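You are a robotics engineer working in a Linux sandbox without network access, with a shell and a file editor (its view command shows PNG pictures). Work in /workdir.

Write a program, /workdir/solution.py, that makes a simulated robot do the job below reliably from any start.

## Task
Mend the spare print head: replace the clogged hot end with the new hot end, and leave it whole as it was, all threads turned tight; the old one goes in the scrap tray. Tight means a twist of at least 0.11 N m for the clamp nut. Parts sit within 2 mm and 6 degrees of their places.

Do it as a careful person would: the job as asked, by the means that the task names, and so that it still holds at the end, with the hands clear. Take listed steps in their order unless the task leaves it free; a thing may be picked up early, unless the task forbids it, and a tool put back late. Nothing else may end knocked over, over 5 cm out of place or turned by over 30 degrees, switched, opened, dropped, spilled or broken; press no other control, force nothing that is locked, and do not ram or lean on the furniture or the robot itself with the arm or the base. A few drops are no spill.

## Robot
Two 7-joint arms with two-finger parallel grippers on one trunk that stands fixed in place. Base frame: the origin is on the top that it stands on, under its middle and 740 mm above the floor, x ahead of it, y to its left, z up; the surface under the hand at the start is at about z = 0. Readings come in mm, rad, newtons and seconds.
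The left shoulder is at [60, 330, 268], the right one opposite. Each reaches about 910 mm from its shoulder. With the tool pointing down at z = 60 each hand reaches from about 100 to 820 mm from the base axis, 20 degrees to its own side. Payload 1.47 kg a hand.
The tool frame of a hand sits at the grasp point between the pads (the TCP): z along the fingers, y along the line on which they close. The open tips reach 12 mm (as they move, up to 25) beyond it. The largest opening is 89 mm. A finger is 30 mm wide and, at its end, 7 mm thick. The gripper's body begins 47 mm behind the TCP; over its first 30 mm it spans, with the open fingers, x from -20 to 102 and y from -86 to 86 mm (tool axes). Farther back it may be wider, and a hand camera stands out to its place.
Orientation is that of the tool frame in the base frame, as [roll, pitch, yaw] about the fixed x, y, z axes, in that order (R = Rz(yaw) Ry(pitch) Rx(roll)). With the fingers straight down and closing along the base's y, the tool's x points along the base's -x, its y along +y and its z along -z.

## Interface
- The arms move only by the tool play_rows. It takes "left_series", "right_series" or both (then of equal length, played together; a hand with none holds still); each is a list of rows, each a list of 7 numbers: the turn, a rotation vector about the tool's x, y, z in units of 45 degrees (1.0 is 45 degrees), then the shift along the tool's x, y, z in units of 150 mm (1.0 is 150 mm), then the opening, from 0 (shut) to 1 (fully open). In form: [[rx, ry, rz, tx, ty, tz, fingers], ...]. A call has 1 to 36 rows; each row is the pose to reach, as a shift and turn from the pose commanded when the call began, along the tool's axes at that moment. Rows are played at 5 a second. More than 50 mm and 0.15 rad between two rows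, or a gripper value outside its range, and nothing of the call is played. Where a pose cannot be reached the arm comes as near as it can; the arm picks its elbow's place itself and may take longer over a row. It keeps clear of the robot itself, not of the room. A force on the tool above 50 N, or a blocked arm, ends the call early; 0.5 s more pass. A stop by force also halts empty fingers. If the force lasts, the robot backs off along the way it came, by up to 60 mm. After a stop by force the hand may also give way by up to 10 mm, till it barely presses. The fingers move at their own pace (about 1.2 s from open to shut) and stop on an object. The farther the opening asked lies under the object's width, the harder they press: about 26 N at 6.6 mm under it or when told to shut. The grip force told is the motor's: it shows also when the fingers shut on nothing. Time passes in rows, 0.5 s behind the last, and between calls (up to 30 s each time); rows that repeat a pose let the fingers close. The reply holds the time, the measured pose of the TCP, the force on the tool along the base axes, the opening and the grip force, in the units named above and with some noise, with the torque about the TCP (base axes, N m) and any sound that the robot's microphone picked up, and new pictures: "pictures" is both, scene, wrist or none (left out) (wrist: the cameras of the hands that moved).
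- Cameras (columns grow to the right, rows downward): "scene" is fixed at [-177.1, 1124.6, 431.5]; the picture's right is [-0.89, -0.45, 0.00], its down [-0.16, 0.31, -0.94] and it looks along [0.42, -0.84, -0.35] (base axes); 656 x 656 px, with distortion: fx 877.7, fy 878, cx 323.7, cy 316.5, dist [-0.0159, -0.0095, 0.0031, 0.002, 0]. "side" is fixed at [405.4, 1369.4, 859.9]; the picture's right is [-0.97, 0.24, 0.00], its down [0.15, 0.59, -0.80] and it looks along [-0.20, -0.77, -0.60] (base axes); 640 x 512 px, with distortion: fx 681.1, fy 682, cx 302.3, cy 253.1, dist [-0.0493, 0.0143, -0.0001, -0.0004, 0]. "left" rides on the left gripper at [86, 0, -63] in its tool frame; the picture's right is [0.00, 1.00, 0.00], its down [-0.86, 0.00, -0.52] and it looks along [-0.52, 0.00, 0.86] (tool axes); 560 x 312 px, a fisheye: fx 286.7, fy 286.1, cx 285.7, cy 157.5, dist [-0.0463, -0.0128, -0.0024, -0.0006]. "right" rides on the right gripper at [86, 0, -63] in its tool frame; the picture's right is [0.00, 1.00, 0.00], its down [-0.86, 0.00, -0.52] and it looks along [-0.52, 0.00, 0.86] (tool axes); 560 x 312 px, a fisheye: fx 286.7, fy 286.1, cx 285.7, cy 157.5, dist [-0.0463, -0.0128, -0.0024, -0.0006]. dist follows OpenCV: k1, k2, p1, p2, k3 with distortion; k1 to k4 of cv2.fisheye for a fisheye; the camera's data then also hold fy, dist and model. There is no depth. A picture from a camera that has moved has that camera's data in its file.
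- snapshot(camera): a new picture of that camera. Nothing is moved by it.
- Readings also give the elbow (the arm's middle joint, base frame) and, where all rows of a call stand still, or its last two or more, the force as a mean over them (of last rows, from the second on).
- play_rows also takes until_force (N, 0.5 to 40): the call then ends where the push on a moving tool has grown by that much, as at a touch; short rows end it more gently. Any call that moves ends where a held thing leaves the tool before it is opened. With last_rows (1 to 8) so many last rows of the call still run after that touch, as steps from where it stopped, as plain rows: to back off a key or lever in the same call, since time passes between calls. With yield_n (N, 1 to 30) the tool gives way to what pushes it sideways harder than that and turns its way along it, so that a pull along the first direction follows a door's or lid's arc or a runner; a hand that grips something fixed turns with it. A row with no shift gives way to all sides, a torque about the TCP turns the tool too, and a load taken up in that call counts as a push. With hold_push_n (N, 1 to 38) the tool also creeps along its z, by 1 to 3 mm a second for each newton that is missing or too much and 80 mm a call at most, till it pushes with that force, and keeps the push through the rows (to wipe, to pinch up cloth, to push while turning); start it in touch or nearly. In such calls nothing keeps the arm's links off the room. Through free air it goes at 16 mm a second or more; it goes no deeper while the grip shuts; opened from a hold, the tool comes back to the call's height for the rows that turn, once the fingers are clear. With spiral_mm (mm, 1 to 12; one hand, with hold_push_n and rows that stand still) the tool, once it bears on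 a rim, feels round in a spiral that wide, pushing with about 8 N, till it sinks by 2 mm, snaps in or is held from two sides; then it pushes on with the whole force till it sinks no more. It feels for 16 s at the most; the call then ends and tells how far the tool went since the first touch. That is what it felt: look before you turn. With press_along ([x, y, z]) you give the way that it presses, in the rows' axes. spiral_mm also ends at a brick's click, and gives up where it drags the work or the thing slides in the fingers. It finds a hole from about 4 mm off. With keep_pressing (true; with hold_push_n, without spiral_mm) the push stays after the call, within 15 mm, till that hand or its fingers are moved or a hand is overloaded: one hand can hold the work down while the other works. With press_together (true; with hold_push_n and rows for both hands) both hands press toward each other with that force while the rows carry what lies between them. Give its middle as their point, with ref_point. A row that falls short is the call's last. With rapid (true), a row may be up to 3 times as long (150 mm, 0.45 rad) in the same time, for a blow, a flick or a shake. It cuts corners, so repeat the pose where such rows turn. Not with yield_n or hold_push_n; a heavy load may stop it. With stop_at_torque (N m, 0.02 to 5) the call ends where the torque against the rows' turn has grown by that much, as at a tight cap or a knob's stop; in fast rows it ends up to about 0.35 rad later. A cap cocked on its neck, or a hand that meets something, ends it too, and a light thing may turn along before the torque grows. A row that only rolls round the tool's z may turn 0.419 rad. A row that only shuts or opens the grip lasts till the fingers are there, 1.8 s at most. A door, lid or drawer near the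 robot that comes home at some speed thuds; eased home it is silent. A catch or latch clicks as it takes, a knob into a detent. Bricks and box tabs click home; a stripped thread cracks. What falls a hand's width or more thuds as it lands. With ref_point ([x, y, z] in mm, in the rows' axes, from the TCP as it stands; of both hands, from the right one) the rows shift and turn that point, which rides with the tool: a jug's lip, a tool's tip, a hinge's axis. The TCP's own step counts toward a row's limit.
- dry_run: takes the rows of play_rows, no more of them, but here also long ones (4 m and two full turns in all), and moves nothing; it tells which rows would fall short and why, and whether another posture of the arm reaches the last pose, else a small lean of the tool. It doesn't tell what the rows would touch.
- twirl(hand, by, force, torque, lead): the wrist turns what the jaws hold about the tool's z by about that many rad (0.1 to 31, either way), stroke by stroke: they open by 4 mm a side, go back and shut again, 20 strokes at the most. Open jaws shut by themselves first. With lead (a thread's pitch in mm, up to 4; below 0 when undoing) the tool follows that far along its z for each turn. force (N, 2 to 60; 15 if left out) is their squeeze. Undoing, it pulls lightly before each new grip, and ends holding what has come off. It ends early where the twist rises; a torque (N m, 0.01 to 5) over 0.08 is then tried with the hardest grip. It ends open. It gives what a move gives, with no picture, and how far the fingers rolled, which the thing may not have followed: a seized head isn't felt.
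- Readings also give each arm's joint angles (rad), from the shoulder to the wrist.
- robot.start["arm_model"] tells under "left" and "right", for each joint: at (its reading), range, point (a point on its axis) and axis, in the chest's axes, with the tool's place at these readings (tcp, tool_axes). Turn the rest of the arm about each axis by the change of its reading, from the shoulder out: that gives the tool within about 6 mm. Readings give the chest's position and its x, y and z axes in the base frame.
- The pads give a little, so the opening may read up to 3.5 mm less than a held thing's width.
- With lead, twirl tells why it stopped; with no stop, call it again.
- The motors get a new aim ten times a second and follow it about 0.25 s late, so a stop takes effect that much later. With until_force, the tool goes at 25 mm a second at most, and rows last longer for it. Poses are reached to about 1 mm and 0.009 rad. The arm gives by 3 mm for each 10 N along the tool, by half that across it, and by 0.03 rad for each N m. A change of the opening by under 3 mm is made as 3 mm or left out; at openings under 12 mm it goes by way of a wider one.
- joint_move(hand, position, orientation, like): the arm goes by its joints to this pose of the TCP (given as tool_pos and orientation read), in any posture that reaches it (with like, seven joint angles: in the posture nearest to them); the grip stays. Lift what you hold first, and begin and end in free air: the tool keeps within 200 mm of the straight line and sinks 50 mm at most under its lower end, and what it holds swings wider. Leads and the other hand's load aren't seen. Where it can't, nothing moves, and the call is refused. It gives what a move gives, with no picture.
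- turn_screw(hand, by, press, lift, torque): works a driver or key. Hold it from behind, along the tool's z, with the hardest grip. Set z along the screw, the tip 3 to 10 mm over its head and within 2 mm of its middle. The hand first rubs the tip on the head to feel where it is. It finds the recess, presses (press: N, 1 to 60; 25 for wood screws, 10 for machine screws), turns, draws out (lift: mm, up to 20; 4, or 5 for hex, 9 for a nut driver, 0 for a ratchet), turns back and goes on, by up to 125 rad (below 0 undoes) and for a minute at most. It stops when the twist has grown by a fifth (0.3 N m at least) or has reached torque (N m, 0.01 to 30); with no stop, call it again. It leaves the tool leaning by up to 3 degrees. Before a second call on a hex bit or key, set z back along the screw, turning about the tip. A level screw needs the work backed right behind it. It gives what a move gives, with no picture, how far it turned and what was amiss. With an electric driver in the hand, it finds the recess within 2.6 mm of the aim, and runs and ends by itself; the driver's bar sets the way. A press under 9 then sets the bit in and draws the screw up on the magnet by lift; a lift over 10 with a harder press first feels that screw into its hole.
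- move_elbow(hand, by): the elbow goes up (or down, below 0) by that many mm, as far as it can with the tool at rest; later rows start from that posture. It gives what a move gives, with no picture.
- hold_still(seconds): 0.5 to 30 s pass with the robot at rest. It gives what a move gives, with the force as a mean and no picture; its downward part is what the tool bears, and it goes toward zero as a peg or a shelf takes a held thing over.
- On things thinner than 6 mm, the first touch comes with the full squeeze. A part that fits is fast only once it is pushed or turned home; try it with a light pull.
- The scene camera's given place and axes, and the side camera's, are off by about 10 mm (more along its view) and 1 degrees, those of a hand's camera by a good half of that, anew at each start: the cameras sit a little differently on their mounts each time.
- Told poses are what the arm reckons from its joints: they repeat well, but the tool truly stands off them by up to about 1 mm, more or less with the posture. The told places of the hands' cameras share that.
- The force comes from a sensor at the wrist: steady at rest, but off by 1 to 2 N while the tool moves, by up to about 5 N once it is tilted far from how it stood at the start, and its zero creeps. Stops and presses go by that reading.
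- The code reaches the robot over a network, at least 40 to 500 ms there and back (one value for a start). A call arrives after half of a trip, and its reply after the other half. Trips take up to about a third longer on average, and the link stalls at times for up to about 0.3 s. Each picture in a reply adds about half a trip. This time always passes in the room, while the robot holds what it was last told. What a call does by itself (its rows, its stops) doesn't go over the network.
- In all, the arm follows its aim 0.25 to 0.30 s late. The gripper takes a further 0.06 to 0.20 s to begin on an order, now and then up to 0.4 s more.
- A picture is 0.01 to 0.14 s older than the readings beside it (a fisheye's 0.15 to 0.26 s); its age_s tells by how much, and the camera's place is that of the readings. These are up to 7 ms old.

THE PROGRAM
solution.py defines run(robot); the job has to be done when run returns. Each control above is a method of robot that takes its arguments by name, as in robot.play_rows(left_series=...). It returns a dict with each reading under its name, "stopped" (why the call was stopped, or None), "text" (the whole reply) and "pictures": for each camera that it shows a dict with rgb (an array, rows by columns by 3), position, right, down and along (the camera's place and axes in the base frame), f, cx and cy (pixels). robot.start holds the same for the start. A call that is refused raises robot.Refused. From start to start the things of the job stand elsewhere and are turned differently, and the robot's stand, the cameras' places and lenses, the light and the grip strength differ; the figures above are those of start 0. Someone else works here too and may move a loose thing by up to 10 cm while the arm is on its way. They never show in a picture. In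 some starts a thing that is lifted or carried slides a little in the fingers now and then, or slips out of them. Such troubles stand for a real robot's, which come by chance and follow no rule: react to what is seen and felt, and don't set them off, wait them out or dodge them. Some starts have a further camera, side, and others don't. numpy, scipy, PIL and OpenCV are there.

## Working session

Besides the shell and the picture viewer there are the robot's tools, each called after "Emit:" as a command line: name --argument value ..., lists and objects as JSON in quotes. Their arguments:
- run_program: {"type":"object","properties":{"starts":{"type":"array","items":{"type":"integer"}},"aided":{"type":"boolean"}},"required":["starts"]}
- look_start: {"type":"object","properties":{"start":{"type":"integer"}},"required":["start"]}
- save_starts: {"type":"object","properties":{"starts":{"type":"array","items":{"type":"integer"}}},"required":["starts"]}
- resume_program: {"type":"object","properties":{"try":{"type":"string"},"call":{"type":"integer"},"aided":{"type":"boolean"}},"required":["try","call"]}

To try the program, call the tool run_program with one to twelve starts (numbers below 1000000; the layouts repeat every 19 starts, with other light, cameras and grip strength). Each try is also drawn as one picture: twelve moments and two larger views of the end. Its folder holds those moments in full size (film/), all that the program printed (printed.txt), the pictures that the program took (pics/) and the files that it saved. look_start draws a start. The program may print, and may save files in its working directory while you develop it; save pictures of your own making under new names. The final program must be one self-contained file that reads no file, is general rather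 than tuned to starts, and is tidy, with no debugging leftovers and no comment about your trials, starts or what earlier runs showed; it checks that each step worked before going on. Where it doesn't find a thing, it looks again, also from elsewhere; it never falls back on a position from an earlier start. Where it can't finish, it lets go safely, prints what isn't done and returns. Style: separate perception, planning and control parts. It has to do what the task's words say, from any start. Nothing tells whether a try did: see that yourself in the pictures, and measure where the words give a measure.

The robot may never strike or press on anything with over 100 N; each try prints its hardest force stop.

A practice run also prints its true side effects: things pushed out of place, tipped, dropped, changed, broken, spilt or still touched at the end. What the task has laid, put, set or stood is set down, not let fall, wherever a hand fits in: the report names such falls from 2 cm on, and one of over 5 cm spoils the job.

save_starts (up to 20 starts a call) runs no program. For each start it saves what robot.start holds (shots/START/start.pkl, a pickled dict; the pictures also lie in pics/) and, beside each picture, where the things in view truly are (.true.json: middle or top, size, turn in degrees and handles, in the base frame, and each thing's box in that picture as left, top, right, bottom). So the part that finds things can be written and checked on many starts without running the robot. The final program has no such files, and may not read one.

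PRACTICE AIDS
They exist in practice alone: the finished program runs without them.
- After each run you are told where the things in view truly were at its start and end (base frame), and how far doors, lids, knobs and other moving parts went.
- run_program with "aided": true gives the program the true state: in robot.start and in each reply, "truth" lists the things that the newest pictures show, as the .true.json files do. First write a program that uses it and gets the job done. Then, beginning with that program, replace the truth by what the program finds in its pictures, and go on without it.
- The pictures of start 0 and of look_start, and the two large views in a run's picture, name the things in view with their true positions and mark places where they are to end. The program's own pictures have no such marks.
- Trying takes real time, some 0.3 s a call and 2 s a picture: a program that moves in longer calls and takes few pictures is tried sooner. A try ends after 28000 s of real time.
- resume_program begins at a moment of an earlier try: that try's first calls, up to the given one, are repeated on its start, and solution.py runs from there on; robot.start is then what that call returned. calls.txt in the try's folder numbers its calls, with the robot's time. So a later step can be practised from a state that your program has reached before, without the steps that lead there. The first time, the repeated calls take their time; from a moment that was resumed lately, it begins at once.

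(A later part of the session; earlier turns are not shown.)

```bash
cd /workdir; cat src/e_job.py
```

```text
class Job:
    """The steps of the job. One arm does the work; the other keeps out of its way."""
    PITCH = 0.8 / (2 * np.pi)       # of the nut's thread, in mm per rad
    TIGHT = 0.11

    def __init__(self, robot):
        self.robot = robot
        self.arms = [Arm(robot, 'left'), Arm(robot, 'right')]
        self.scene = Scene(np.vstack([MAST] + [arm.spheres() for arm in self.arms]))

    def steps(self):
        scene = self.scene
        return [
            ('find the print head, the new hot end and the scrap tray', self.get_ready),
            ('take off the clamp nut', lambda: self.shift_part(scene.nut, self.park)),
            ('take off the fan shroud', lambda: self.shift_part(scene.shroud, self.park)),
            ('put the clogged hot end in the scrap tray', lambda: self.shift_part(scene.old, self.scrap)),
            ('put in the new hot end', lambda: self.shift_part(scene.new, self.fit_hot_end)),
            ('put on the fan shroud', lambda: self.shift_part(scene.shroud, self.fit_shroud)),
            ('put on the clamp nut and tighten it', lambda: self.shift_part(scene.nut, self.fit_nut)),
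        ]

    @property
    def other(self):
        return self.arms[self.arm is self.arms[0]]

    # ---- Getting about ------------------------------------------------------

    def rise(self):
        """Go straight up until the hand is clear of the low things."""
        if self.arm.aim[2, 3] < Scene.HOVER - 1:
            self.arm.line(above(self.arm.aim))

    def travel(self, options, near=()):
        """Go to the first pose of the best option, and give that option's index."""
        arm, reason = self.arm, None
        for _ in range(4):
            self.rise()
            index, way = self.scene.plan(arm.planner, arm.q, arm.hand, self.other.spheres(), options, near,
                                         0.5 if arm.load else 1.1)
            try:
                reason = arm.follow(way)
            except self.robot.Refused as refusal:
                reason = str(refusal)
            if not reason:
                return index
            options = [(cost + 3 * (k == index), poses) for k, (cost, poses) in enumerate(options)]
        raise OutOfReach(f'the arm did not get there: {reason}')

    def can_travel(self, options):
        try:
            self.travel(options)
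        except OutOfReach:
            return False
        return True

    def picture(self):
        picture = self.arm.picture()
        if self.arm.load is None:
            self.scene.bench.add(picture)
        return picture

    # ---- Finding things -----------------------------------------------------

    def get_ready(self):
        scene = self.scene
        self.survey()
        for thing in (scene.head, scene.tray, scene.new):
            thing.at = next(iter(scene.candidates(thing, scene.bench.pictures)), None)
        if scene.head.at is None:
            self.search(scene.head)
        scene.place_head(scene.head.at)
        self.arm = max(self.arms, key=self.unfitness)
        self.change_hands()
        scene.leaflets = scene.bench.leaflets()
        for thing in (scene.new, scene.tray):
            if not self.confirm(thing, scene.bench.pictures):
                self.search(thing)

    def change_hands(self):
        """Set down what is held, go out of the way and let the other arm take over."""
        scene = self.scene
        if self.arm.load:
            self.park(self.arm.load)
        self.can_travel(scene.rests(self.arm.kin.shoulder))
        self.arm = self.other
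        if not self.arm.camera.calibrated:
            self.calibrate(scene.head if scene.nut.seated else scene.shroud)
            scene.place_head(scene.head.at)

    def survey(self):
        """Look over the bench from high up, going further out only as far as it is seen to reach."""
        scene = self.scene
        for arm in self.arms:
            scene.bench.add(Picture(arm.camera, self.robot.start['pictures'][arm.side]['rgb'], arm.tool, arm.width))
            if arm.tool[2, 3] < 330:
                arm.line(raised(arm.aim, 330 - arm.tool[2, 3]))
        for self.arm in self.arms[::-1]:
            side = np.sign(self.arm.kin.shoulder[1])
            for y, xs in ((110, (340, 230)), (130, (170, 230)), (330, (400, 300, 230)), (560, (330, 230, 130))):
                scene.outline = scene.bench.outline()
                if any(self.can_travel(scene.views((x, side * y, 0), 470, [Scene.STEEP])) for x in xs):
                    self.picture()
        scene.outline, scene.leaflets = scene.bench.outline(), scene.bench.leaflets()

    def unfitness(self, arm):
        """How ill an arm is placed for the job."""
        scene = self.scene
        base = self.arms[arm is self.arms[0]].spheres()[:8]

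        def cost(options, part, *near):
            return scene.least_cost(arm.planner, hand_spheres(part.opening), base, options, near)

        total = cost(scene.strokes(False), scene.nut, scene.head)
        total += sum(cost(scene.grips(part), part, scene.head) for part in (scene.shroud, scene.old))
        if scene.new.at is not None:
            total += min(6, cost(scene.grips(scene.new), scene.new, scene.new))
        if scene.tray.at is not None:
            total += min(15, cost([(c, [above(at @ scene.old.grip), at @ scene.old.grip]) for c, at in scene.in_tray()],
                                  scene.old, scene.tray))
        return total + abs(norm(scene.head.at[:2, 3] - arm.kin.shoulder[:2]) - 400) / 200

    def calibrate(self, thing):
        """Look at a thing from all sides, to learn both its pose and how the camera sits on the hand."""
        camera, visited, sightings = self.arm.camera, [], []

        def sameness(T):
            gaps = [abs(wrap(yaw_of(T) - yaw_of(seen))) + abs(T[2, 3] - seen[2, 3]) / 150 for seen in visited]
            return 1.5 - min(gaps + [1.5])

        while len(sightings) < 6:
            if len(visited) == 12:
                raise Trouble(f'the {thing.name} is not seen well')
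            angle, distance = 2.6 * len(visited), 185 if len(visited) % 3 else 260
            point = apply(thing.at, thing.model.corners.mean(0)) + 35 * np.array([np.cos(angle), np.sin(angle), 0])
            self.travel([(cost + 5 * sameness(poses[0]), poses) for cost, poses in self.scene.views(point, distance)])
            visited.append(self.arm.tool)
            sightings += filter(None, [thing.spot(self.picture(), self.scene.filter_for(thing))])
        for _ in range(3):
            thing.at = fuse(sightings, thing.at, (10, 10, 1e-3, 1e-5, 1e-5, 0.2), calibrate=camera)
            sightings = [Sighting(thing.model, s.picture, thing.at, (2, 2, 2, 0.01, 0.01, 0.03)) for s in sightings]
        camera.calibrated = True

    def confirm(self, thing, pictures):
        """Take a close look at what may be the thing in these pictures. Tells whether it is found."""
        for thing.at in self.scene.candidates(thing, pictures)[:5]:
            middle = apply(thing.at, thing.model.corners.mean(0))
            if (any(self.can_travel(self.scene.views(middle, distance)) for distance in (230, 320))
                    and thing.spot(self.picture(), self.scene.filter_for(thing))):
                return True
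        return False

    def search(self, thing):
        """Look for a thing round where it was last, then all over the bench."""
        last = thing.at if thing.at is not None else self.arm.tool
        for point in self.scene.lookouts(last[:2, 3]):
            if (any(self.can_travel(self.scene.views((*point, 0), distance, (0.25, 0.5))) for distance in (340, 450))
                    and self.confirm(thing, [self.picture()])):
                return
        thing.at = None
        raise Trouble(f'the {thing.name} is not to be found')

    def sight_head(self, picture, but=None):
        """The head's pose as the arm reckons it in its present posture."""
        scene, part = self.scene, self.arm.load
        screens = [(part.model, picture.tool @ part.held)] if part else []
        sighting = Sighting(scene.head_model(but), picture, scene.head.at, (2, 2, 1, 0.003, 0.003, 0.02), screens=screens)
        if sighting.support < 0.3:
            raise Trouble('the print head does not look as it should')
        return fuse([sighting], scene.head.at, (0.7, 0.7, 0.4, 0.001, 0.001, 0.004))

    def sight_load(self):
        """Take a picture, and measure in it how the part sits in the hand."""
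        picture = self.picture()
        if not self.arm.load.measure_held(picture):
            raise Trouble(f'the {self.arm.load.name} does not sit in the hand as it should')
        return picture

    # ---- Taking and setting down --------------------------------------------

    def shift_part(self, part, deliver):
        """Take a part and deliver it; if it slips out or ends up amiss, find it and begin again."""
        for _ in range(6):
            try:
                if part.held is None:
                    self.unscrew() if part is self.scene.nut and part.seated else self.pick(part)
                if deliver(part):
                    return
            except Slipped:
                self.arm.release()
                self.search(part)
            except OutOfReach:
                self.change_hands()
        raise Trouble(f'the {part.name} does not get to its place')

    def pick(self, part):
        arm, scene = self.arm, self.scene
        for _ in range(6):
            self.rise()
            arm.fingers(part.opening)
            options = scene.grips(part)
            grip = inv(part.at) @ options[self.travel(options, [scene.head if part.seated else part])][1][-1]
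            if self.home_in(part, grip) and self.shut_on(part):
                arm.take(part, inv(part.grip))
                if arm.line(raised(arm.aim, 20), step=3, until_force=15):
                    raise Trouble(f'the {part.name} does not come free')
                return self.rise()
        raise Trouble(f'the {part.name} could not be gripped')

    def home_in(self, part, grip):
        """Bring the open fingers down round a part, looking twice on the way. Tells whether they got there."""
        arm = self.arm
        for height in (35, 12):
            expected, picture = part.at, self.picture()
            if part.seated:
                part.at = self.sight_head(picture) @ part.seat
            elif not part.spot(picture, self.scene.filter_for(part)):
                self.search(part)
                return False
            moved = untwist(inv(expected) @ part.at)
            if norm(moved[:3]) + 60 * norm(moved[3:]) > 12 or arm.line(raised(part.at @ grip, height), until_force=8):
                return False
        return not arm.line(part.at @ grip, step=1.5, until_force=5)

    def shut_on(self, part):
        self.arm.fingers(0)
        if abs(self.arm.width - part.width) < 3:
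            return True
        self.arm.fingers(part.opening)
        return False

    def lower(self, goal, height, beyond):
        """Feel the way down from a height over a pose. Gives the height left at the touch."""
        arm = self.arm
        if not arm.line(raised(goal, height), until_force=6):
            arm.line(raised(goal, -beyond), step=0.6, until_force=3.5)
        return arm.tool[2, 3] - goal[2, 3]

    def carry_over(self, part, places, near=()):
        """Carry a part over the best of these places (cost, pose). Gives that place and a picture from there."""
        options = [(cost, [above(T), T]) for cost, place in places for T in [part.carrier(place)]]
        return places[self.travel(options, near)][1], self.sight_load()

    def set_down(self, part, place):
        """Set the part down on its place and let go, unless something is in the way. Tells whether it did."""
        if self.lower(part.carrier(place), 9, 4) > 6:
            return False
        self.arm.release()
        part.at = place
        self.arm.line(raised(self.arm.aim, 45), step=8)
        return True

    def park(self, part):
        scene, shunned = self.scene, []
        for _ in range(6):
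            place, picture = self.carry_over(part, scene.parking(part, shunned))
            if self.set_down(part, place):
                if not part.spot(self.picture(), scene.filter_for(part)):
                    self.search(part)
                return True
            shunned.append(place[:2, 3])
        raise Trouble(f'there is no free place for the {part.name}')

    def scrap(self, part):
        scene, tray = self.scene, self.scene.tray
        for _ in range(6):
            expected = tray.at
            place, picture = self.carry_over(part, scene.in_tray(), [tray])
            if not tray.spot(picture, scene.filter_for(tray), [(part.model, picture.tool @ part.held)]):
                self.search(tray)
            elif norm(tray.at - expected) < 15 and self.set_down(part, tray.at @ inv(expected) @ place):
                self.picture()
                return True
        raise Trouble(f'the {part.name} does not get into the tray')

    # ---- Putting the head together ------------------------------------------

    def insert(self, part, seat, proud=0.0):
        """Lower the held part onto a seat in the head, feeling for the way in if it catches. Gives the head's pose."""
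        goal = part.carrier(self.scene.head.at @ seat)
        for aside in (0, 0, 0.8, -0.8, 0, 1.5, -1.5):
            self.arm.line(raised(goal, 28), step=10)
            head = self.sight_head(self.sight_load())
            goal = raised(part.carrier(head @ shift(y=aside) @ seat), proud)
            height = self.lower(goal, 12, 2.5)
            if height < 2.8 or self.slide_in(head[:3, 0]) > min(4, height - 2.5):
                return head
        raise Trouble(f'the {part.name} does not go into its place')

    def slide_in(self, along):
        """Slide the part to and fro on the rim that it rests on until it sinks. Gives how far it sank."""
        arm = self.arm
        start, level = arm.aim, arm.tool[2, 3]
        for way in (-1.5, 1.5, -3, 3):
            arm.rub(pose(way * along) @ start)
            if arm.tool[2, 3] < level - 1:
                arm.rub(arm.tool)
                break
        return level - arm.tool[2, 3]

    def inspect(self, part):
        """From just above, see how far a part lies off its seat. Gives that, or None, and the picture."""
        self.arm.line(raised(self.arm.aim, 30), step=8)
        picture = self.picture()
        head = self.sight_head(picture)
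        part.at = head @ part.seat
        return part.misfit(picture, head, [(self.scene.head_model(part), head)]), picture

    def seat(self, part):
        """Carry a part to the head, put it in its seat and let go."""
        self.carry_over(part, [(0, self.scene.head.at @ part.seat)], [self.scene.head])
        self.insert(part, part.seat)
        self.arm.release()
        part.seated = True

    def fit_hot_end(self, part):
        self.seat(part)
        for _ in range(12):
            misfit, picture = self.inspect(part)
            if misfit is None or norm(misfit[:3]) > 3:
                return False
            roll = heater_roll(picture, part.at)
            if abs(roll) < 0.07:
                return True
            options = self.scene.rollings(part, roll)
            _, start, end = options[self.travel(options, [self.scene.head])][1]
            if self.home_in(part, inv(part.at) @ start) and self.shut_on(part):
                self.arm.line(self.arm.aim @ inv(start) @ end, angle_step=0.04)
                self.arm.fingers(part.opening)
        raise Trouble(f'the {part.name} does not turn square')

    def fit_shroud(self, part):
        self.seat(part)
        misfit, _ = self.inspect(part)
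        return misfit is not None and norm(misfit[:3]) < 2 and norm(misfit[3:]) < 0.06

    # ---- The clamp nut ------------------------------------------------------

    def reach_over_nut(self, tighten):
        """Go over the nut's stud. Gives the grip at which strokes begin, in the nut's frame, and their angle."""
        options = self.scene.strokes(tighten)
        _, start, end = options[self.travel(options, [self.scene.head])][1]
        return inv(self.scene.head.at @ NUT_SEAT) @ start, untwist(inv(start) @ end)[5]

    def regrip_nut(self, start):
        """Let go of the nut, roll back to where strokes begin and grip it again. Gives the force with open fingers."""
        self.arm.fingers(self.scene.nut.opening)
        self.arm.roll(start)
        force = self.arm.read('wrist_force')
        if not self.shut_on(self.scene.nut):
            raise Slipped('the clamp nut is not between the fingers')
        return force

    def unscrew(self):
        """Turn the nut off, stroke by stroke, with a light pull that lifts it once it is free."""
        arm, nut = self.arm, self.scene.nut
        arm.fingers(nut.opening)
        grip, angle = self.reach_over_nut(tighten=False)
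        if not any(self.home_in(nut, grip) or self.rise() for _ in range(3)):
            raise Trouble('the fingers do not get round the clamp nut')
        start = nut.at @ grip
        for _ in range(int(80 / abs(angle))):
            unloaded = self.regrip_nut(start)
            arm.line(raised(start, 3.2) @ turn(angle))
            pull = (unloaded - arm.read('wrist_force'))[2]
            if pull < 2 and not arm.line(raised(arm.aim, 12), step=1, until_force=7):
                arm.take(nut, inv(nut.grip) @ shift(z=3))
                return self.rise()
        raise Trouble('the clamp nut does not come off')

    def fit_nut(self, nut):
        arm = self.arm
        grip, angle = self.reach_over_nut(tighten=True)
        self.sight_load()
        stud = self.insert(nut, NUT_SEAT @ grip @ inv(nut.grip), proud=5) @ NUT_SEAT
        start = stud @ grip
        arm.line(stud @ turn(-angle) @ inv(stud) @ raised(arm.aim, -1), angle_step=0.1, stop_at_torque=0.1)
        arm.release()
        nut.seated = True

        def stroke(by, torque, speed):
            """Tells whether the twist rose to this torque."""
            self.regrip_nut(start)
            arm.line(raised(start, -0.2 - self.PITCH * by) @ turn(by), angle_step=speed, stop_at_torque=torque)
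            return 'torque' in (arm.reading['stopped'] or '')

        tight, firm_tries = False, 0
        for _ in range(int(60 / angle)):
            if stroke(angle, 0.07, 0.14):
                stroke(min(angle, 1.2), 1.7 * self.TIGHT, 0.04)
                tight, firm_tries = stroke(min(angle, 0.6), 1.2 * self.TIGHT, 0.03), firm_tries + 1
            if tight or firm_tries == 5:
                break
        arm.fingers(nut.opening)
        misfit, _ = self.inspect(nut)
        down = misfit is not None and misfit[2] < 2
        if down and not tight:
            raise Trouble('the clamp nut cannot be felt to be tight')
        return down

    # ---- Ending -------------------------------------------------------------

    def withdraw(self):
        """Set down what is still held, and take the hand up and clear."""
        arm = self.arm
        try:
            if arm.load:
                self.park(arm.load)
        except (Trouble, self.robot.Refused):
            pass
        if arm.opening == 0:
            arm.load = None
            arm.fingers(arm.width + 10)
        self.rise()
        self.can_travel(self.scene.views(self.scene.head.at[:3, 3], 330))


def run(robot):
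    job = Job(robot)
    steps = job.steps()
    try:
        while steps:
            steps[0][1]()
            steps.pop(0)
    except (Trouble, robot.Refused) as reason:
        print(f'Stopped: {reason}. Not done: ' + '; '.join(name for name, _ in steps) + '.')
    job.withdraw()
```

```bash
cd /workdir; cat src/b3_map.py src/b4_find.py src/b5_things.py; cat dev/hook.py; cat dev/lib.py dev/mkscenes.py
```

```text
class BenchMap:
    """What a set of pictures shows of the bench top, on a grid."""
    CELL = 4.0
    CORNER = np.array([-500.0, -950.0])

    def __init__(self, robot_spheres):
        rows, columns = np.indices((350, 475))
        self.cells = np.dstack([self.CORNER[0] + self.CELL * rows, self.CORNER[1] + self.CELL * columns, 0 * rows])
        self.bare = np.zeros(rows.shape, bool)
        self.pictures = []
        compass = np.array([(np.cos(a), np.sin(a)) for a in np.arange(8) * np.pi / 4])
        self.robot = (robot_spheres[:, None, :2] + robot_spheres[:, None, 3:] * compass).reshape(-1, 2)

    def add(self, picture):
        self.pictures.append(picture)
        near = norm(self.cells[..., :2] - picture.eye[:2, 3], axis=-1) < 1.5 * picture.eye[2, 3]
        self.bare |= near & (picture.sample(picture.bench, self.cells) > 0.9)

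    def top(self):
        """Points of the bench top, without stray patches."""
        labels, _ = ndimage.label(ndimage.binary_opening(self.bare, iterations=3))
        area = np.bincount(labels.ravel())
        area[0] = 0
        return self.cells[area[labels] * self.CELL ** 2 > 12000][:, :2]

    def outline(self):
        """Half planes (nx, ny, offset) round the bench and the robot as it stood: a room has no wall in there."""
        return ConvexHull(np.vstack([self.robot, self.top()])).equations

    def leaflets(self):
        """The poses of the standing leaflets: paper inside their foot and sides, and the bench seen past them."""
        heights = np.arange(0, 211, 30)
        clear, paper = np.zeros((2, len(heights)) + self.bare.shape, np.float32)
        for picture, (k, height) in itertools.product(self.pictures, enumerate(heights)):
            bench, metal = np.moveaxis(picture.sample(np.dstack([picture.bench, picture.paints['metal']]),
                                                      self.cells + (0, 0, height)), -1, 0)
            clear[k], paper[k] = np.maximum(clear[k], bench), paper[k] + metal
        clear, solid = (ndimage.gaussian_filter(layer, (0, 1, 1)) for layer in (clear, (1 - clear) * (paper > 0)))
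        depths, levels = heights * np.tan(np.radians(30)), np.arange(len(heights))
        foot = np.linspace(-195, 195, 14)

        def score(places):
            def at(layer, level, depth, along):
                c, s = np.cos(places[:, 2:]), np.sin(places[:, 2:])
                i = (places[:, :1] + c * depth - s * along - self.CORNER[0]) / self.CELL
                j = (places[:, 1:2] + s * depth + c * along - self.CORNER[1]) / self.CELL
                return layer[level, np.clip(i + 0.5, 0, layer.shape[1] - 1).astype(int),
                             np.clip(j + 0.5, 0, layer.shape[2] - 1).astype(int)]

            front = (at(clear, 0, -11, foot) * at(solid, 0, 7, foot)).mean(1)
            sides = [(at(clear, levels, depths + 4, 222 * s) * at(solid, levels, depths + 4, 202 * s)).mean(1) for s in (1, -1)]
            gaps = sum(at(clear, k, depth, foot).mean(1) for k, depth in ((0, 20), (0, 90), (0, 170), (3, 60), (6, 112)))
            return np.sqrt(front * (sides[0] + sides[1])) - gaps

        starts = self.cells[(solid[0] > 0.1) & (ndimage.maximum_filter(clear[0], 25) > 0.5)][::3, :2]
        places = np.vstack([np.c_[starts, np.full(len(starts), yaw)] for yaw in np.arange(120) * np.pi / 60])
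        scores, found = np.concatenate([score(part) for part in np.array_split(places, 60)]), []
        steps = np.array(list(itertools.product(np.arange(-10, 11, 2), np.arange(-10, 11, 2), np.arange(-4, 5) * 0.008)))
        while len(places) and scores.max() > 0.25:
            near = places[scores.argmax()] + steps
            weights = np.exp(40 * score(near))
            x, y, yaw = weights @ near / weights.sum()
            if score(near).max() > 0.33:
                found.append(flat(x, y, 0, yaw))
            middles = places[:, :2] + 95 * np.c_[np.cos(places[:, 2]), np.sin(places[:, 2])]
            apart = (abs(apply(inv(flat(x, y, 0, yaw)), np.c_[middles, 0 * scores])[:, :2] - (95, 0)) > (190, 330)).any(1)
            places, scores = places[apart], scores[apart]
        return found


class Kind:
    """A kind of thing: its shape, the ways it can lie, and the paints that it is known by (the first leads)."""

    def __init__(self, model, rests, paints, blot, symmetry=1):
        self.model, self.rests, self.paints, self.blot = model, rests, paints, blot
        self.period = 2 * np.pi / symmetry      # the turn after which it looks the same
        self.yaws = np.arange(0, self.period, np.pi / 12)

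    def likeness(self, picture, at, reach=0):
        """How well the paints match, up to 1, at the best place within reach (pixels) of a pose; and that pose."""
        corner, masks = self.model.draw(picture, at)
        size = np.array(masks[next(iter(self.paints))].shape[::-1])
        if size.max() > 700:
            return 0.0, at
        response = np.zeros((2 * reach + 1, 2 * reach + 1), np.float32)
        for paint, weight in self.paints.items():
            inside = masks[paint]
            around = (cv2.dilate(inside.astype(np.uint8), np.ones((9, 9))) > 0) & ~inside
            template = (inside / (inside.sum() + 1) - around / (around.sum() + 1)).astype(np.float32)
            move = np.c_[np.eye(2), reach - corner]
            window = cv2.warpAffine(picture.paints[paint], move, tuple((size + 2 * reach).tolist()))
            response += weight / 2 * cv2.matchTemplate(window, template, cv2.TM_CCORR)
        _, score, _, best = cv2.minMaxLoc(response)
        middle = apply(at, self.model.corners.mean(0))
        moved = picture.on_level(picture.pixels(middle) + best - reach, middle[2])
        return score, pose(moved - middle) @ at

    def candidates(self, picture, allowed, ways):
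        """Scores and poses of what may be this thing, lying in one of its first ways, at points that are allowed."""
        height = apply(self.rests[0], self.model.corners)[:, 2].mean()
        rows, columns = np.indices((300, 300)) - 150
        cell = (picture.eye[2, 3] - height) / 100
        grid = np.dstack([picture.eye[0, 3] + cell * rows, picture.eye[1, 3] + cell * columns, 0 * rows + height])
        paint = picture.sample(np.maximum(picture.paints[next(iter(self.paints))], 0), grid)
        blots = ndimage.gaussian_filter(paint, self.blot / cell) - ndimage.gaussian_filter(paint, 2.5 * self.blot / cell)
        peaks = (blots > 0.12) & (blots == ndimage.maximum_filter(blots, int(4 * self.blot / cell) + 3))
        seeds = grid[peaks][np.argsort(-blots[peaks])]
        found = []
        for seed in seeds[allowed(seeds, picture)][:6]:
            reach = int(35 * picture.camera.focal[0] / norm(seed - picture.eye[:3, 3]))
            for rest in self.rests[:ways]:
                score, at = max((self.likeness(picture, flat(*seed[:2], 0, yaw) @ rest, reach) for yaw in self.yaws),
                                key=lambda match: match[0])
                found.append(self.refined(picture, at))
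        return found

    def refined(self, picture, at):
        """The best match within a few pixels and degrees of a pose."""
        about = pose(apply(at, self.model.corners.mean(0)))
        return max((self.likeness(picture, about @ turn(angle) @ inv(about) @ at, 5) for angle in np.arange(-3, 4) * 0.05),
                   key=lambda match: match[0])


def resting(model, *turns):
    """The poses of a model that lies on the bench, turned in each of these ways."""
    return [shift(z=-apply(T, model.corners)[:, 2].min()) @ T for T in turns]


HEADS = Kind(HEAD, [shift()], {'blue': 0.45, 'red': 0.35, 'black': 0.2}, 12)
TRAYS = Kind(TRAY, [shift()], {'red': 1.0}, 35, symmetry=2)
HOT_ENDS = Kind(HOT_END, resting(HOT_END, shift()), {'metal': 0.7, 'blue': 0.3}, 9)
SHROUDS = Kind(SHROUD, [shift()], {'blue': 0.7, 'black': 0.3}, 12)
NUTS = Kind(NUT, [shift()], {'red': 1.0}, 7, symmetry=360)


class Thing:
    """A thing of the job, and where it is believed to be."""

    def __init__(self, name, kind):
        self.name, self.kind, self.model = name, kind, kind.model
        self.at = None

    def box(self):
        low, high = self.model.corners.min(0), self.model.corners.max(0)
        return self.at @ pose((low + high) / 2), (high - low) / 2

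    def spot(self, picture, allowed, screens=()):
        """Look for the thing in a close picture, at its place or near it. Gives the sighting, or None."""
        kind, sure = self.kind, picture.camera.calibrated
        matches = [kind.refined(picture, kind.likeness(picture, shift(z=z) @ self.at, 35)[1])
                   for z in ((0,) if sure else (-14, 0, 14))]
        if max(score for score, _ in matches) < 0.65:
            matches += kind.candidates(picture, lambda points, picture: allowed(points, picture) & (
                norm(points[:, :2] - self.at[:2, 3], axis=1) < 140), 1)
        spread, reaches = (((4, 4, 0.5, 0.3 if kind is HOT_ENDS else 0.005, 0.005, 0.1), (6, 4, 3, 2, 1.5)) if sure else
                           ((8, 8, 10, 0.02, 0.02, 0.1), (12, 10, 8, 6, 4, 3, 2, 1.5)))
        guesses = [at for score, at in sorted(matches, key=lambda match: -match[0]) if score > 0.5]
        if guesses and norm((guesses[0] - self.at)[:3, 3]) < 15:
            guesses.append(self.at)
        best = clearest(Sighting(self.model, picture, at, spread, reaches, screens) for at in guesses)
        if best is None or best.support < 0.33:
            return None
        yaw = yaw_of(best.pose)
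        self.at = flat(*best.pose[:2, 3], self.at[2, 3], yaw - kind.period * round((yaw - yaw_of(self.at)) / kind.period))
        return best


class Part(Thing):
    """A part of the print head: its seat there, and how it is gripped."""

    def __init__(self, name, kind, seat, grip, width, opening, seated=True):
        super().__init__(name, kind)
        self.seat, self.grip, self.width, self.opening, self.seated = seat, grip @ DOWN, width, opening, seated
        self.held = None        # its pose in the tool frame while a hand holds it
        self.body = HEAT_SINK if kind is HOT_ENDS else kind.model       # what looks the same however it is rolled

    def spheres(self):
        """The held part as spheres in the tool frame."""
        corners = self.model.corners[ConvexHull(self.model.corners).vertices]
        corners = corners[np.unique((corners / 8).round(), axis=0, return_index=True)[1]]
        return np.c_[apply(self.held, corners), np.full(len(corners), 3)]

    def carrier(self, place):
        """The tool pose that has the held part at a place."""
        return place @ inv(self.held)

    def measure_held(self, picture):
        """Where the part sits between the fingers, which it may have slid down in. Tells whether the picture bears that out."""
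        gripped = picture.tool @ inv(self.grip)
        spread = (0.1, 0.3, 3, 0.005, 0.003, 0.01) if self.kind is HOT_ENDS else (0.3, 0.3, 3, 0.005, 0.02, 0.01)
        best = clearest(Sighting(self.body, picture, gripped @ shift(z=z), spread, (6, 4, 3, 2, 1.5)) for z in (0, 4, -4, -8, -12))
        if best.support < 0.45:
            best = clearest([best] + [Sighting(self.body, picture, picture.tool @ shift(x, 0, z + 18) @ turn(pitch, 1) @ shift(z=-18)
                                               @ inv(self.grip), (2, 1, 3, 0.02, 0.1, 0.05), (8, 5, 3, 2, 1.5))
                                      for x, z, pitch in itertools.product((0, -5, 5), (0, 6), (0, -0.25, 0.25))])
        self.held = inv(picture.tool) @ best.pose
        return best.support > 0.38

    def misfit(self, picture, head, screens):
        """How far the part lies off its seat, as a shift and a turn; None if it isn't seen there."""
        seat = head @ self.seat
        spread = {NUTS: (0.2, 0.2, 3, 0.02, 0.02, 0.001), HOT_ENDS: (0.3, 0.5, 3, 0.001, 0.02, 0.01),
                  SHROUDS: (1, 1, 3, 0.05, 0.05, 0.05)}[self.kind]
        best = clearest(Sighting(self.body, picture, seat @ shift(z=z), spread, screens=screens) for z in (0, 3, 6))
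        return untwist(inv(seat) @ best.pose) if best.support > 0.4 else None


def heater_roll(picture, at):
    """How far the heater block of a hot end is turned about its axis; it looks the same after half a turn."""
    def fit(roll):
        return Sighting(HEATER, picture, at @ turn(roll, 0), (1, 0.3, 0.5, 0.1, 0.003, 0.003), (3, 2, 1.5), [(HEAT_SINK, at)])

    def roll_of(sighting):
        return wrap(2 * untwist(inv(at) @ sighting.pose)[3]) / 2

    best = max(map(fit, np.arange(-9, 9) * np.pi / 18), key=lambda s: s.support - 0.06 * abs(roll_of(s)))
    return roll_of(fit(roll_of(fit(roll_of(best)))))




# ---------------- development instrumentation ----------------
import pickle as _pk, time as _tm, traceback as _tb, sys as _sys
_LOG = []; _PICS = []; _S = {}
def _r(x, n=1):
    if isinstance(x, np.ndarray) and x.shape == (4, 4):
        return '(%.2f %.2f %.2f | %.1f %.1f %.1f)' % (*x[:3, 3], *np.degrees(Rotation.from_matrix(x[:3, :3]).as_euler('xyz')))
    if isinstance(x, np.ndarray) and x.shape == (6,): return str(np.round(x * [1, 1, 1, 57.3, 57.3, 57.3], 2).tolist())
    if isinstance(x, np.ndarray): return str(np.round(x, n).tolist()) if x.size < 10 else '..'
    if isinstance(x, Thing): return x.name.split()[0] + '_' + x.name.split()[-1]
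    if isinstance(x, (float, np.floating)): return '%.2f' % x
    if isinstance(x, (list, tuple)): return '[' + ','.join(_r(v) for v in x) + ']' if len(x) < 4 else '[%d]' % len(x)
    if isinstance(x, Sighting): return 'S'
    if isinstance(x, Picture): return 'pic%d' % getattr(x, 'no', -1)
    if isinstance(x, (str, bool, int, np.bool_, np.integer, type(None))): return str(x)[:160]
    return ''
def _log(s): _LOG.append('%s%s' % (' ' * _S.get('d', 0), s))
def _wrap(cls, name, after=None):
    f = getattr(cls, name)
    def g(self, *a, **k):
        i = len(_LOG); _log('%s %s' % (name, ' '.join(_r(v) for v in a))); _S['d'] = _S.get('d', 0) + 1
        try:
            out = f(self, *a, **k)
            _LOG[i] += ' -> %s %s' % (_r(out), after(self, *a) if after else '')
            return out
        except BaseException as e:
            _LOG[i] += ' !! %r' % e; raise
        finally: _S['d'] -= 1
    setattr(cls, name, g)
for _n in [n for n in vars(Job) if callable(vars(Job)[n]) and not n.startswith('_') and n not in ('steps', 'rise', 'picture', 'can_travel', 'sight_load')]:
    _wrap(Job, _n, {'travel': lambda j, *a: 'q ' + _r(j.arm.q, 2), 'calibrate': lambda j, *a: _r(j.arm.tool * 0 + j.arm.camera.mount),
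                    'survey': lambda j: _r(j.scene.leaflets)}.get(_n))
_wrap(Thing, 'spot', lambda t, *a: _r(t.at) + ' sup %.2f' % _S.get('sup', -1))
_wrap(Part, 'measure_held', lambda t, *a: _r(untwist(t.grip @ t.held)) + ' sup %.2f' % _S.get('sup', -1))
_si = Sighting.__init__
def _si2(self, *a, **k): _si(self, *a, **k); _S['sup'] = self.support
Sighting.__init__ = _si2
_pic = Arm.picture
def _pic2(self):
    p = _pic(self); p.no = len(_PICS); job = _S['job']
    _PICS.append(dict(side=self.side, tool=p.tool, width=p.opening, jpg=cv2.imencode('.png', p.rgb.astype(np.uint8))[1], truth=_S.get('truth'), mount=self.camera.mount.copy(),
                      at={t.name: t.at for t in [job.scene.head, job.scene.tray, *job.scene.parts]}, held=self.load.held if self.load else None, call=_S['n']))
    return p
Arm.picture = _pic2
class _Spy:
    def __init__(self, robot): self._r = robot; self.start = robot.start; self.Refused = robot.Refused; _S['n'] = 0
    def __getattr__(self, name):
        def g(**k):
            _S['n'] += 1
            try: r = getattr(self._r, name)(**k)
            except self._r.Refused as e: _log('#%d %s REFUSED %s' % (_S['n'], name, e)); raise
            if 'truth' in r: _S['truth'] = r['truth']
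            if name in ('play_rows', 'joint_move'):
                s = k.get('hand') or ('left' if 'left_series' in k else 'right')
                known = ('time', 'left_', 'right_', 'chest')
                extra = [l.replace('the force on the tool changed by as much as was asked', 'force').split('; the commanded')[0] for l in r['text'].split('\n') if not l.startswith(known) and 'joints allow' not in l]
                if name == 'play_rows' or r['stopped'] or extra:
                    _log('#%d t%.0f %s %s%s yaw %.0f w %.1f F %s Mz %.2f q %s %s' % (_S['n'], r['time'], name[0] + str(len(k.get(s + '_series', ''))), {a[:5]: b for a, b in k.items() if a in ('until_force', 'stop_at_torque')} or '',
                         r[s + '_tool_pos'], np.degrees(r[s + '_orientation'][2]), r[s + '_grip_width'], r[s + '_wrist_force'], r[s + '_moment'][2], _r(np.array(r[s + '_joint angles']), 1), ' '.join(extra)[:300]))
            return r
        return g
_ji = Job.__init__
def _ji2(self, robot): _ji(self, robot); _S['job'] = self
Job.__init__ = _ji2
_run = run
def run(robot):
    t = _tm.time(); c = _tm.process_time()
    try: _run(_Spy(robot))
    except BaseException: _LOG.append(_tb.format_exc()); print(_LOG[-1][-600:])
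    finally:
        open('log.txt', 'w').write('\n'.join(_LOG) + '\n')
        _pk.dump(dict(start=dict(robot.start), pics=_PICS, leaflets=_S['job'].scene.leaflets), open('pics.pkl', 'wb'))
        print('calls %d pics %d real %.0f cpu %.0f' % (_S['n'], len(_PICS), _tm.time() - t, _tm.process_time() - c))

_note = Arm.note
def _note2(self, reading, target):
    try: return _note(self, reading, target)
    finally:
        if _LOG and _LOG[-1].lstrip().startswith('#%d ' % _S['n']) and 'hold' not in _LOG[-1]:
            _LOG[-1] += ' err %s' % _r((self.tool - target)[:3, 3])
Arm.note = _note2
import sys, pickle, time, glob, json, os
_src='/workdir/src/'
for _f in sorted(glob.glob(_src+'[a-e]*.py')): exec(compile(open(_f).read(),_f,'exec'))
np.set_printoptions(precision=2,suppress=True,linewidth=200)
def tool_of(r,s): return pose(r[s+'_tool_pos'],Rotation.from_euler('xyz',r[s+'_orientation']).as_matrix())
def start_pics(st):
    out=[]
    for s in ('left','right'):
        T=tool_of(st,s); out.append(Picture(Camera(st['pictures'][s],T),st['pictures'][s]['rgb'],T,88.7))
    return out
def sheet(ims,n,name='a'):
    ims=list(ims)
    while len(ims)%n: ims.append(ims[0]*0)
    cv2.imwrite(f'/workdir/v/{name}.png',np.vstack([np.hstack(ims[k:k+n]) for k in range(0,len(ims),n)]))
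def bgr(p,g=0.8): return (255*(np.clip(p.rgb if hasattr(p,'rgb') else p,0,255)[:,:,::-1]/255.)**g).astype(np.uint8)
def load_survey(f):
    D=pickle.load(open(f,'rb')); st=D['start']
    class Rb: start=st
    arms={s:Arm(Rb,s) for s in ('left','right')}
    b=BenchMap(np.vstack([MAST]+[a.spheres() for a in arms.values()]))
    truth={}
    for l in D['log']:
        b.add(Picture(arms[l['side']].camera,l['rgb'],l['tool'],l['width']))
        for t in l['truth'] or []: truth[(t['name'],tuple(t.get('centre',t.get('top'))))]=t
    return b,arms,list(truth.values()),D
def mapim(b):
    eq=b.outline(); ins=(b.cells[...,:2]@eq[:,:2].T+eq[:,2]).max(-1)<0
    im=np.zeros(b.bare.shape+(3,),np.uint8); im[ins]=70; im[b.bare]=(0,130,0); return im
def mappx(b,p): return (int((p[1]-b.CORNER[1])/b.CELL),int((p[0]-b.CORNER[0])/b.CELL))
def overlay(model,p,T,im,f,off,col=(0,255,0)):
    C=inv(p.eye)@T; sh=model.visible_edges(inv(C)[:3,3])
    sh=sh[~fingers(round(p.opening),0).hides(p.camera.mount[:3,3],apply(inv(p.tool)@T,model.edges[sh,0]))]
    for u in p.pixels(apply(T,model.edges[sh,0])):
        x,y=((u-off+.5)*f-.5).round().astype(int)
        if 0<=x<im.shape[1]-1 and 0<=y<im.shape[0]-1: im[y:y+2,x:x+2]=col
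def crop(p,P,size=160,f=3):
    u=p.pixels(np.array(P,float)); off=np.clip((u-size/2).round().astype(int),0,np.array([560,312])-size)
    return cv2.resize(bgr(p,.7)[off[1]:off[1]+size,off[0]:off[0]+size],None,fx=f,fy=f,interpolation=cv2.INTER_CUBIC),off
def old_logs():
    st=pickle.load(open('/workdir/shots/9/start.pkl','rb')); cam=Camera(st['pictures']['right'],tool_of(st,'right'))
    return cam,{k:[Picture(cam,l['pic']['rgb'],l['T'],l['width']) for l in pickle.load(open(f'/workdir/runs/00{k}_start9/log_right.pkl','rb'))] for k in (2,5,6,7,8)}
exec(open('/workdir/dev/hot.py').read())
out={}
try: out=pickle.load(open('/workdir/dev/scenes.pkl','rb'))
except FileNotFoundError: pass
for d in sorted(sum((glob.glob(f'/workdir/runs/{a}_*') for a in sys.argv[1:]),[])):
    r=os.path.basename(d); P,D=load_run(r); st=D['start']
    class Rb: start=st
    job=Job(Rb); b=job.scene.bench
    for p in start_pics(st): b.add(p)
    n=next((k for k,p in enumerate(P) if p.l['at']['print head'] is not None),len(P))
    for p in P[:n]: b.add(p)
    outline=b.outline()
    for p in P[n:n+8]: b.add(p)
    tr={}
    for p in P[:n+8][::-1]:
        for t in p.l['truth'] or []:
            if 'centre' in t: tr[t['name'] if t['name'] in('fan shroud','new hot end','scrap tray') else (t['name'],*t['centre'][:2])]=t
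    st={k:v for k,v in st.items() if k not in('pictures','truth')}; st['pictures']={s:{**D['start']['pictures'][s],'rgb':np.zeros((2,2,3))} for s in('left','right')}
    out[int(r.split('start')[1])%19]=dict(start=st,bare=b.bare,outline=outline,truth=tr)
pickle.dump(out,open('/workdir/dev/scenes.pkl','wb')); print(sorted(out))
```

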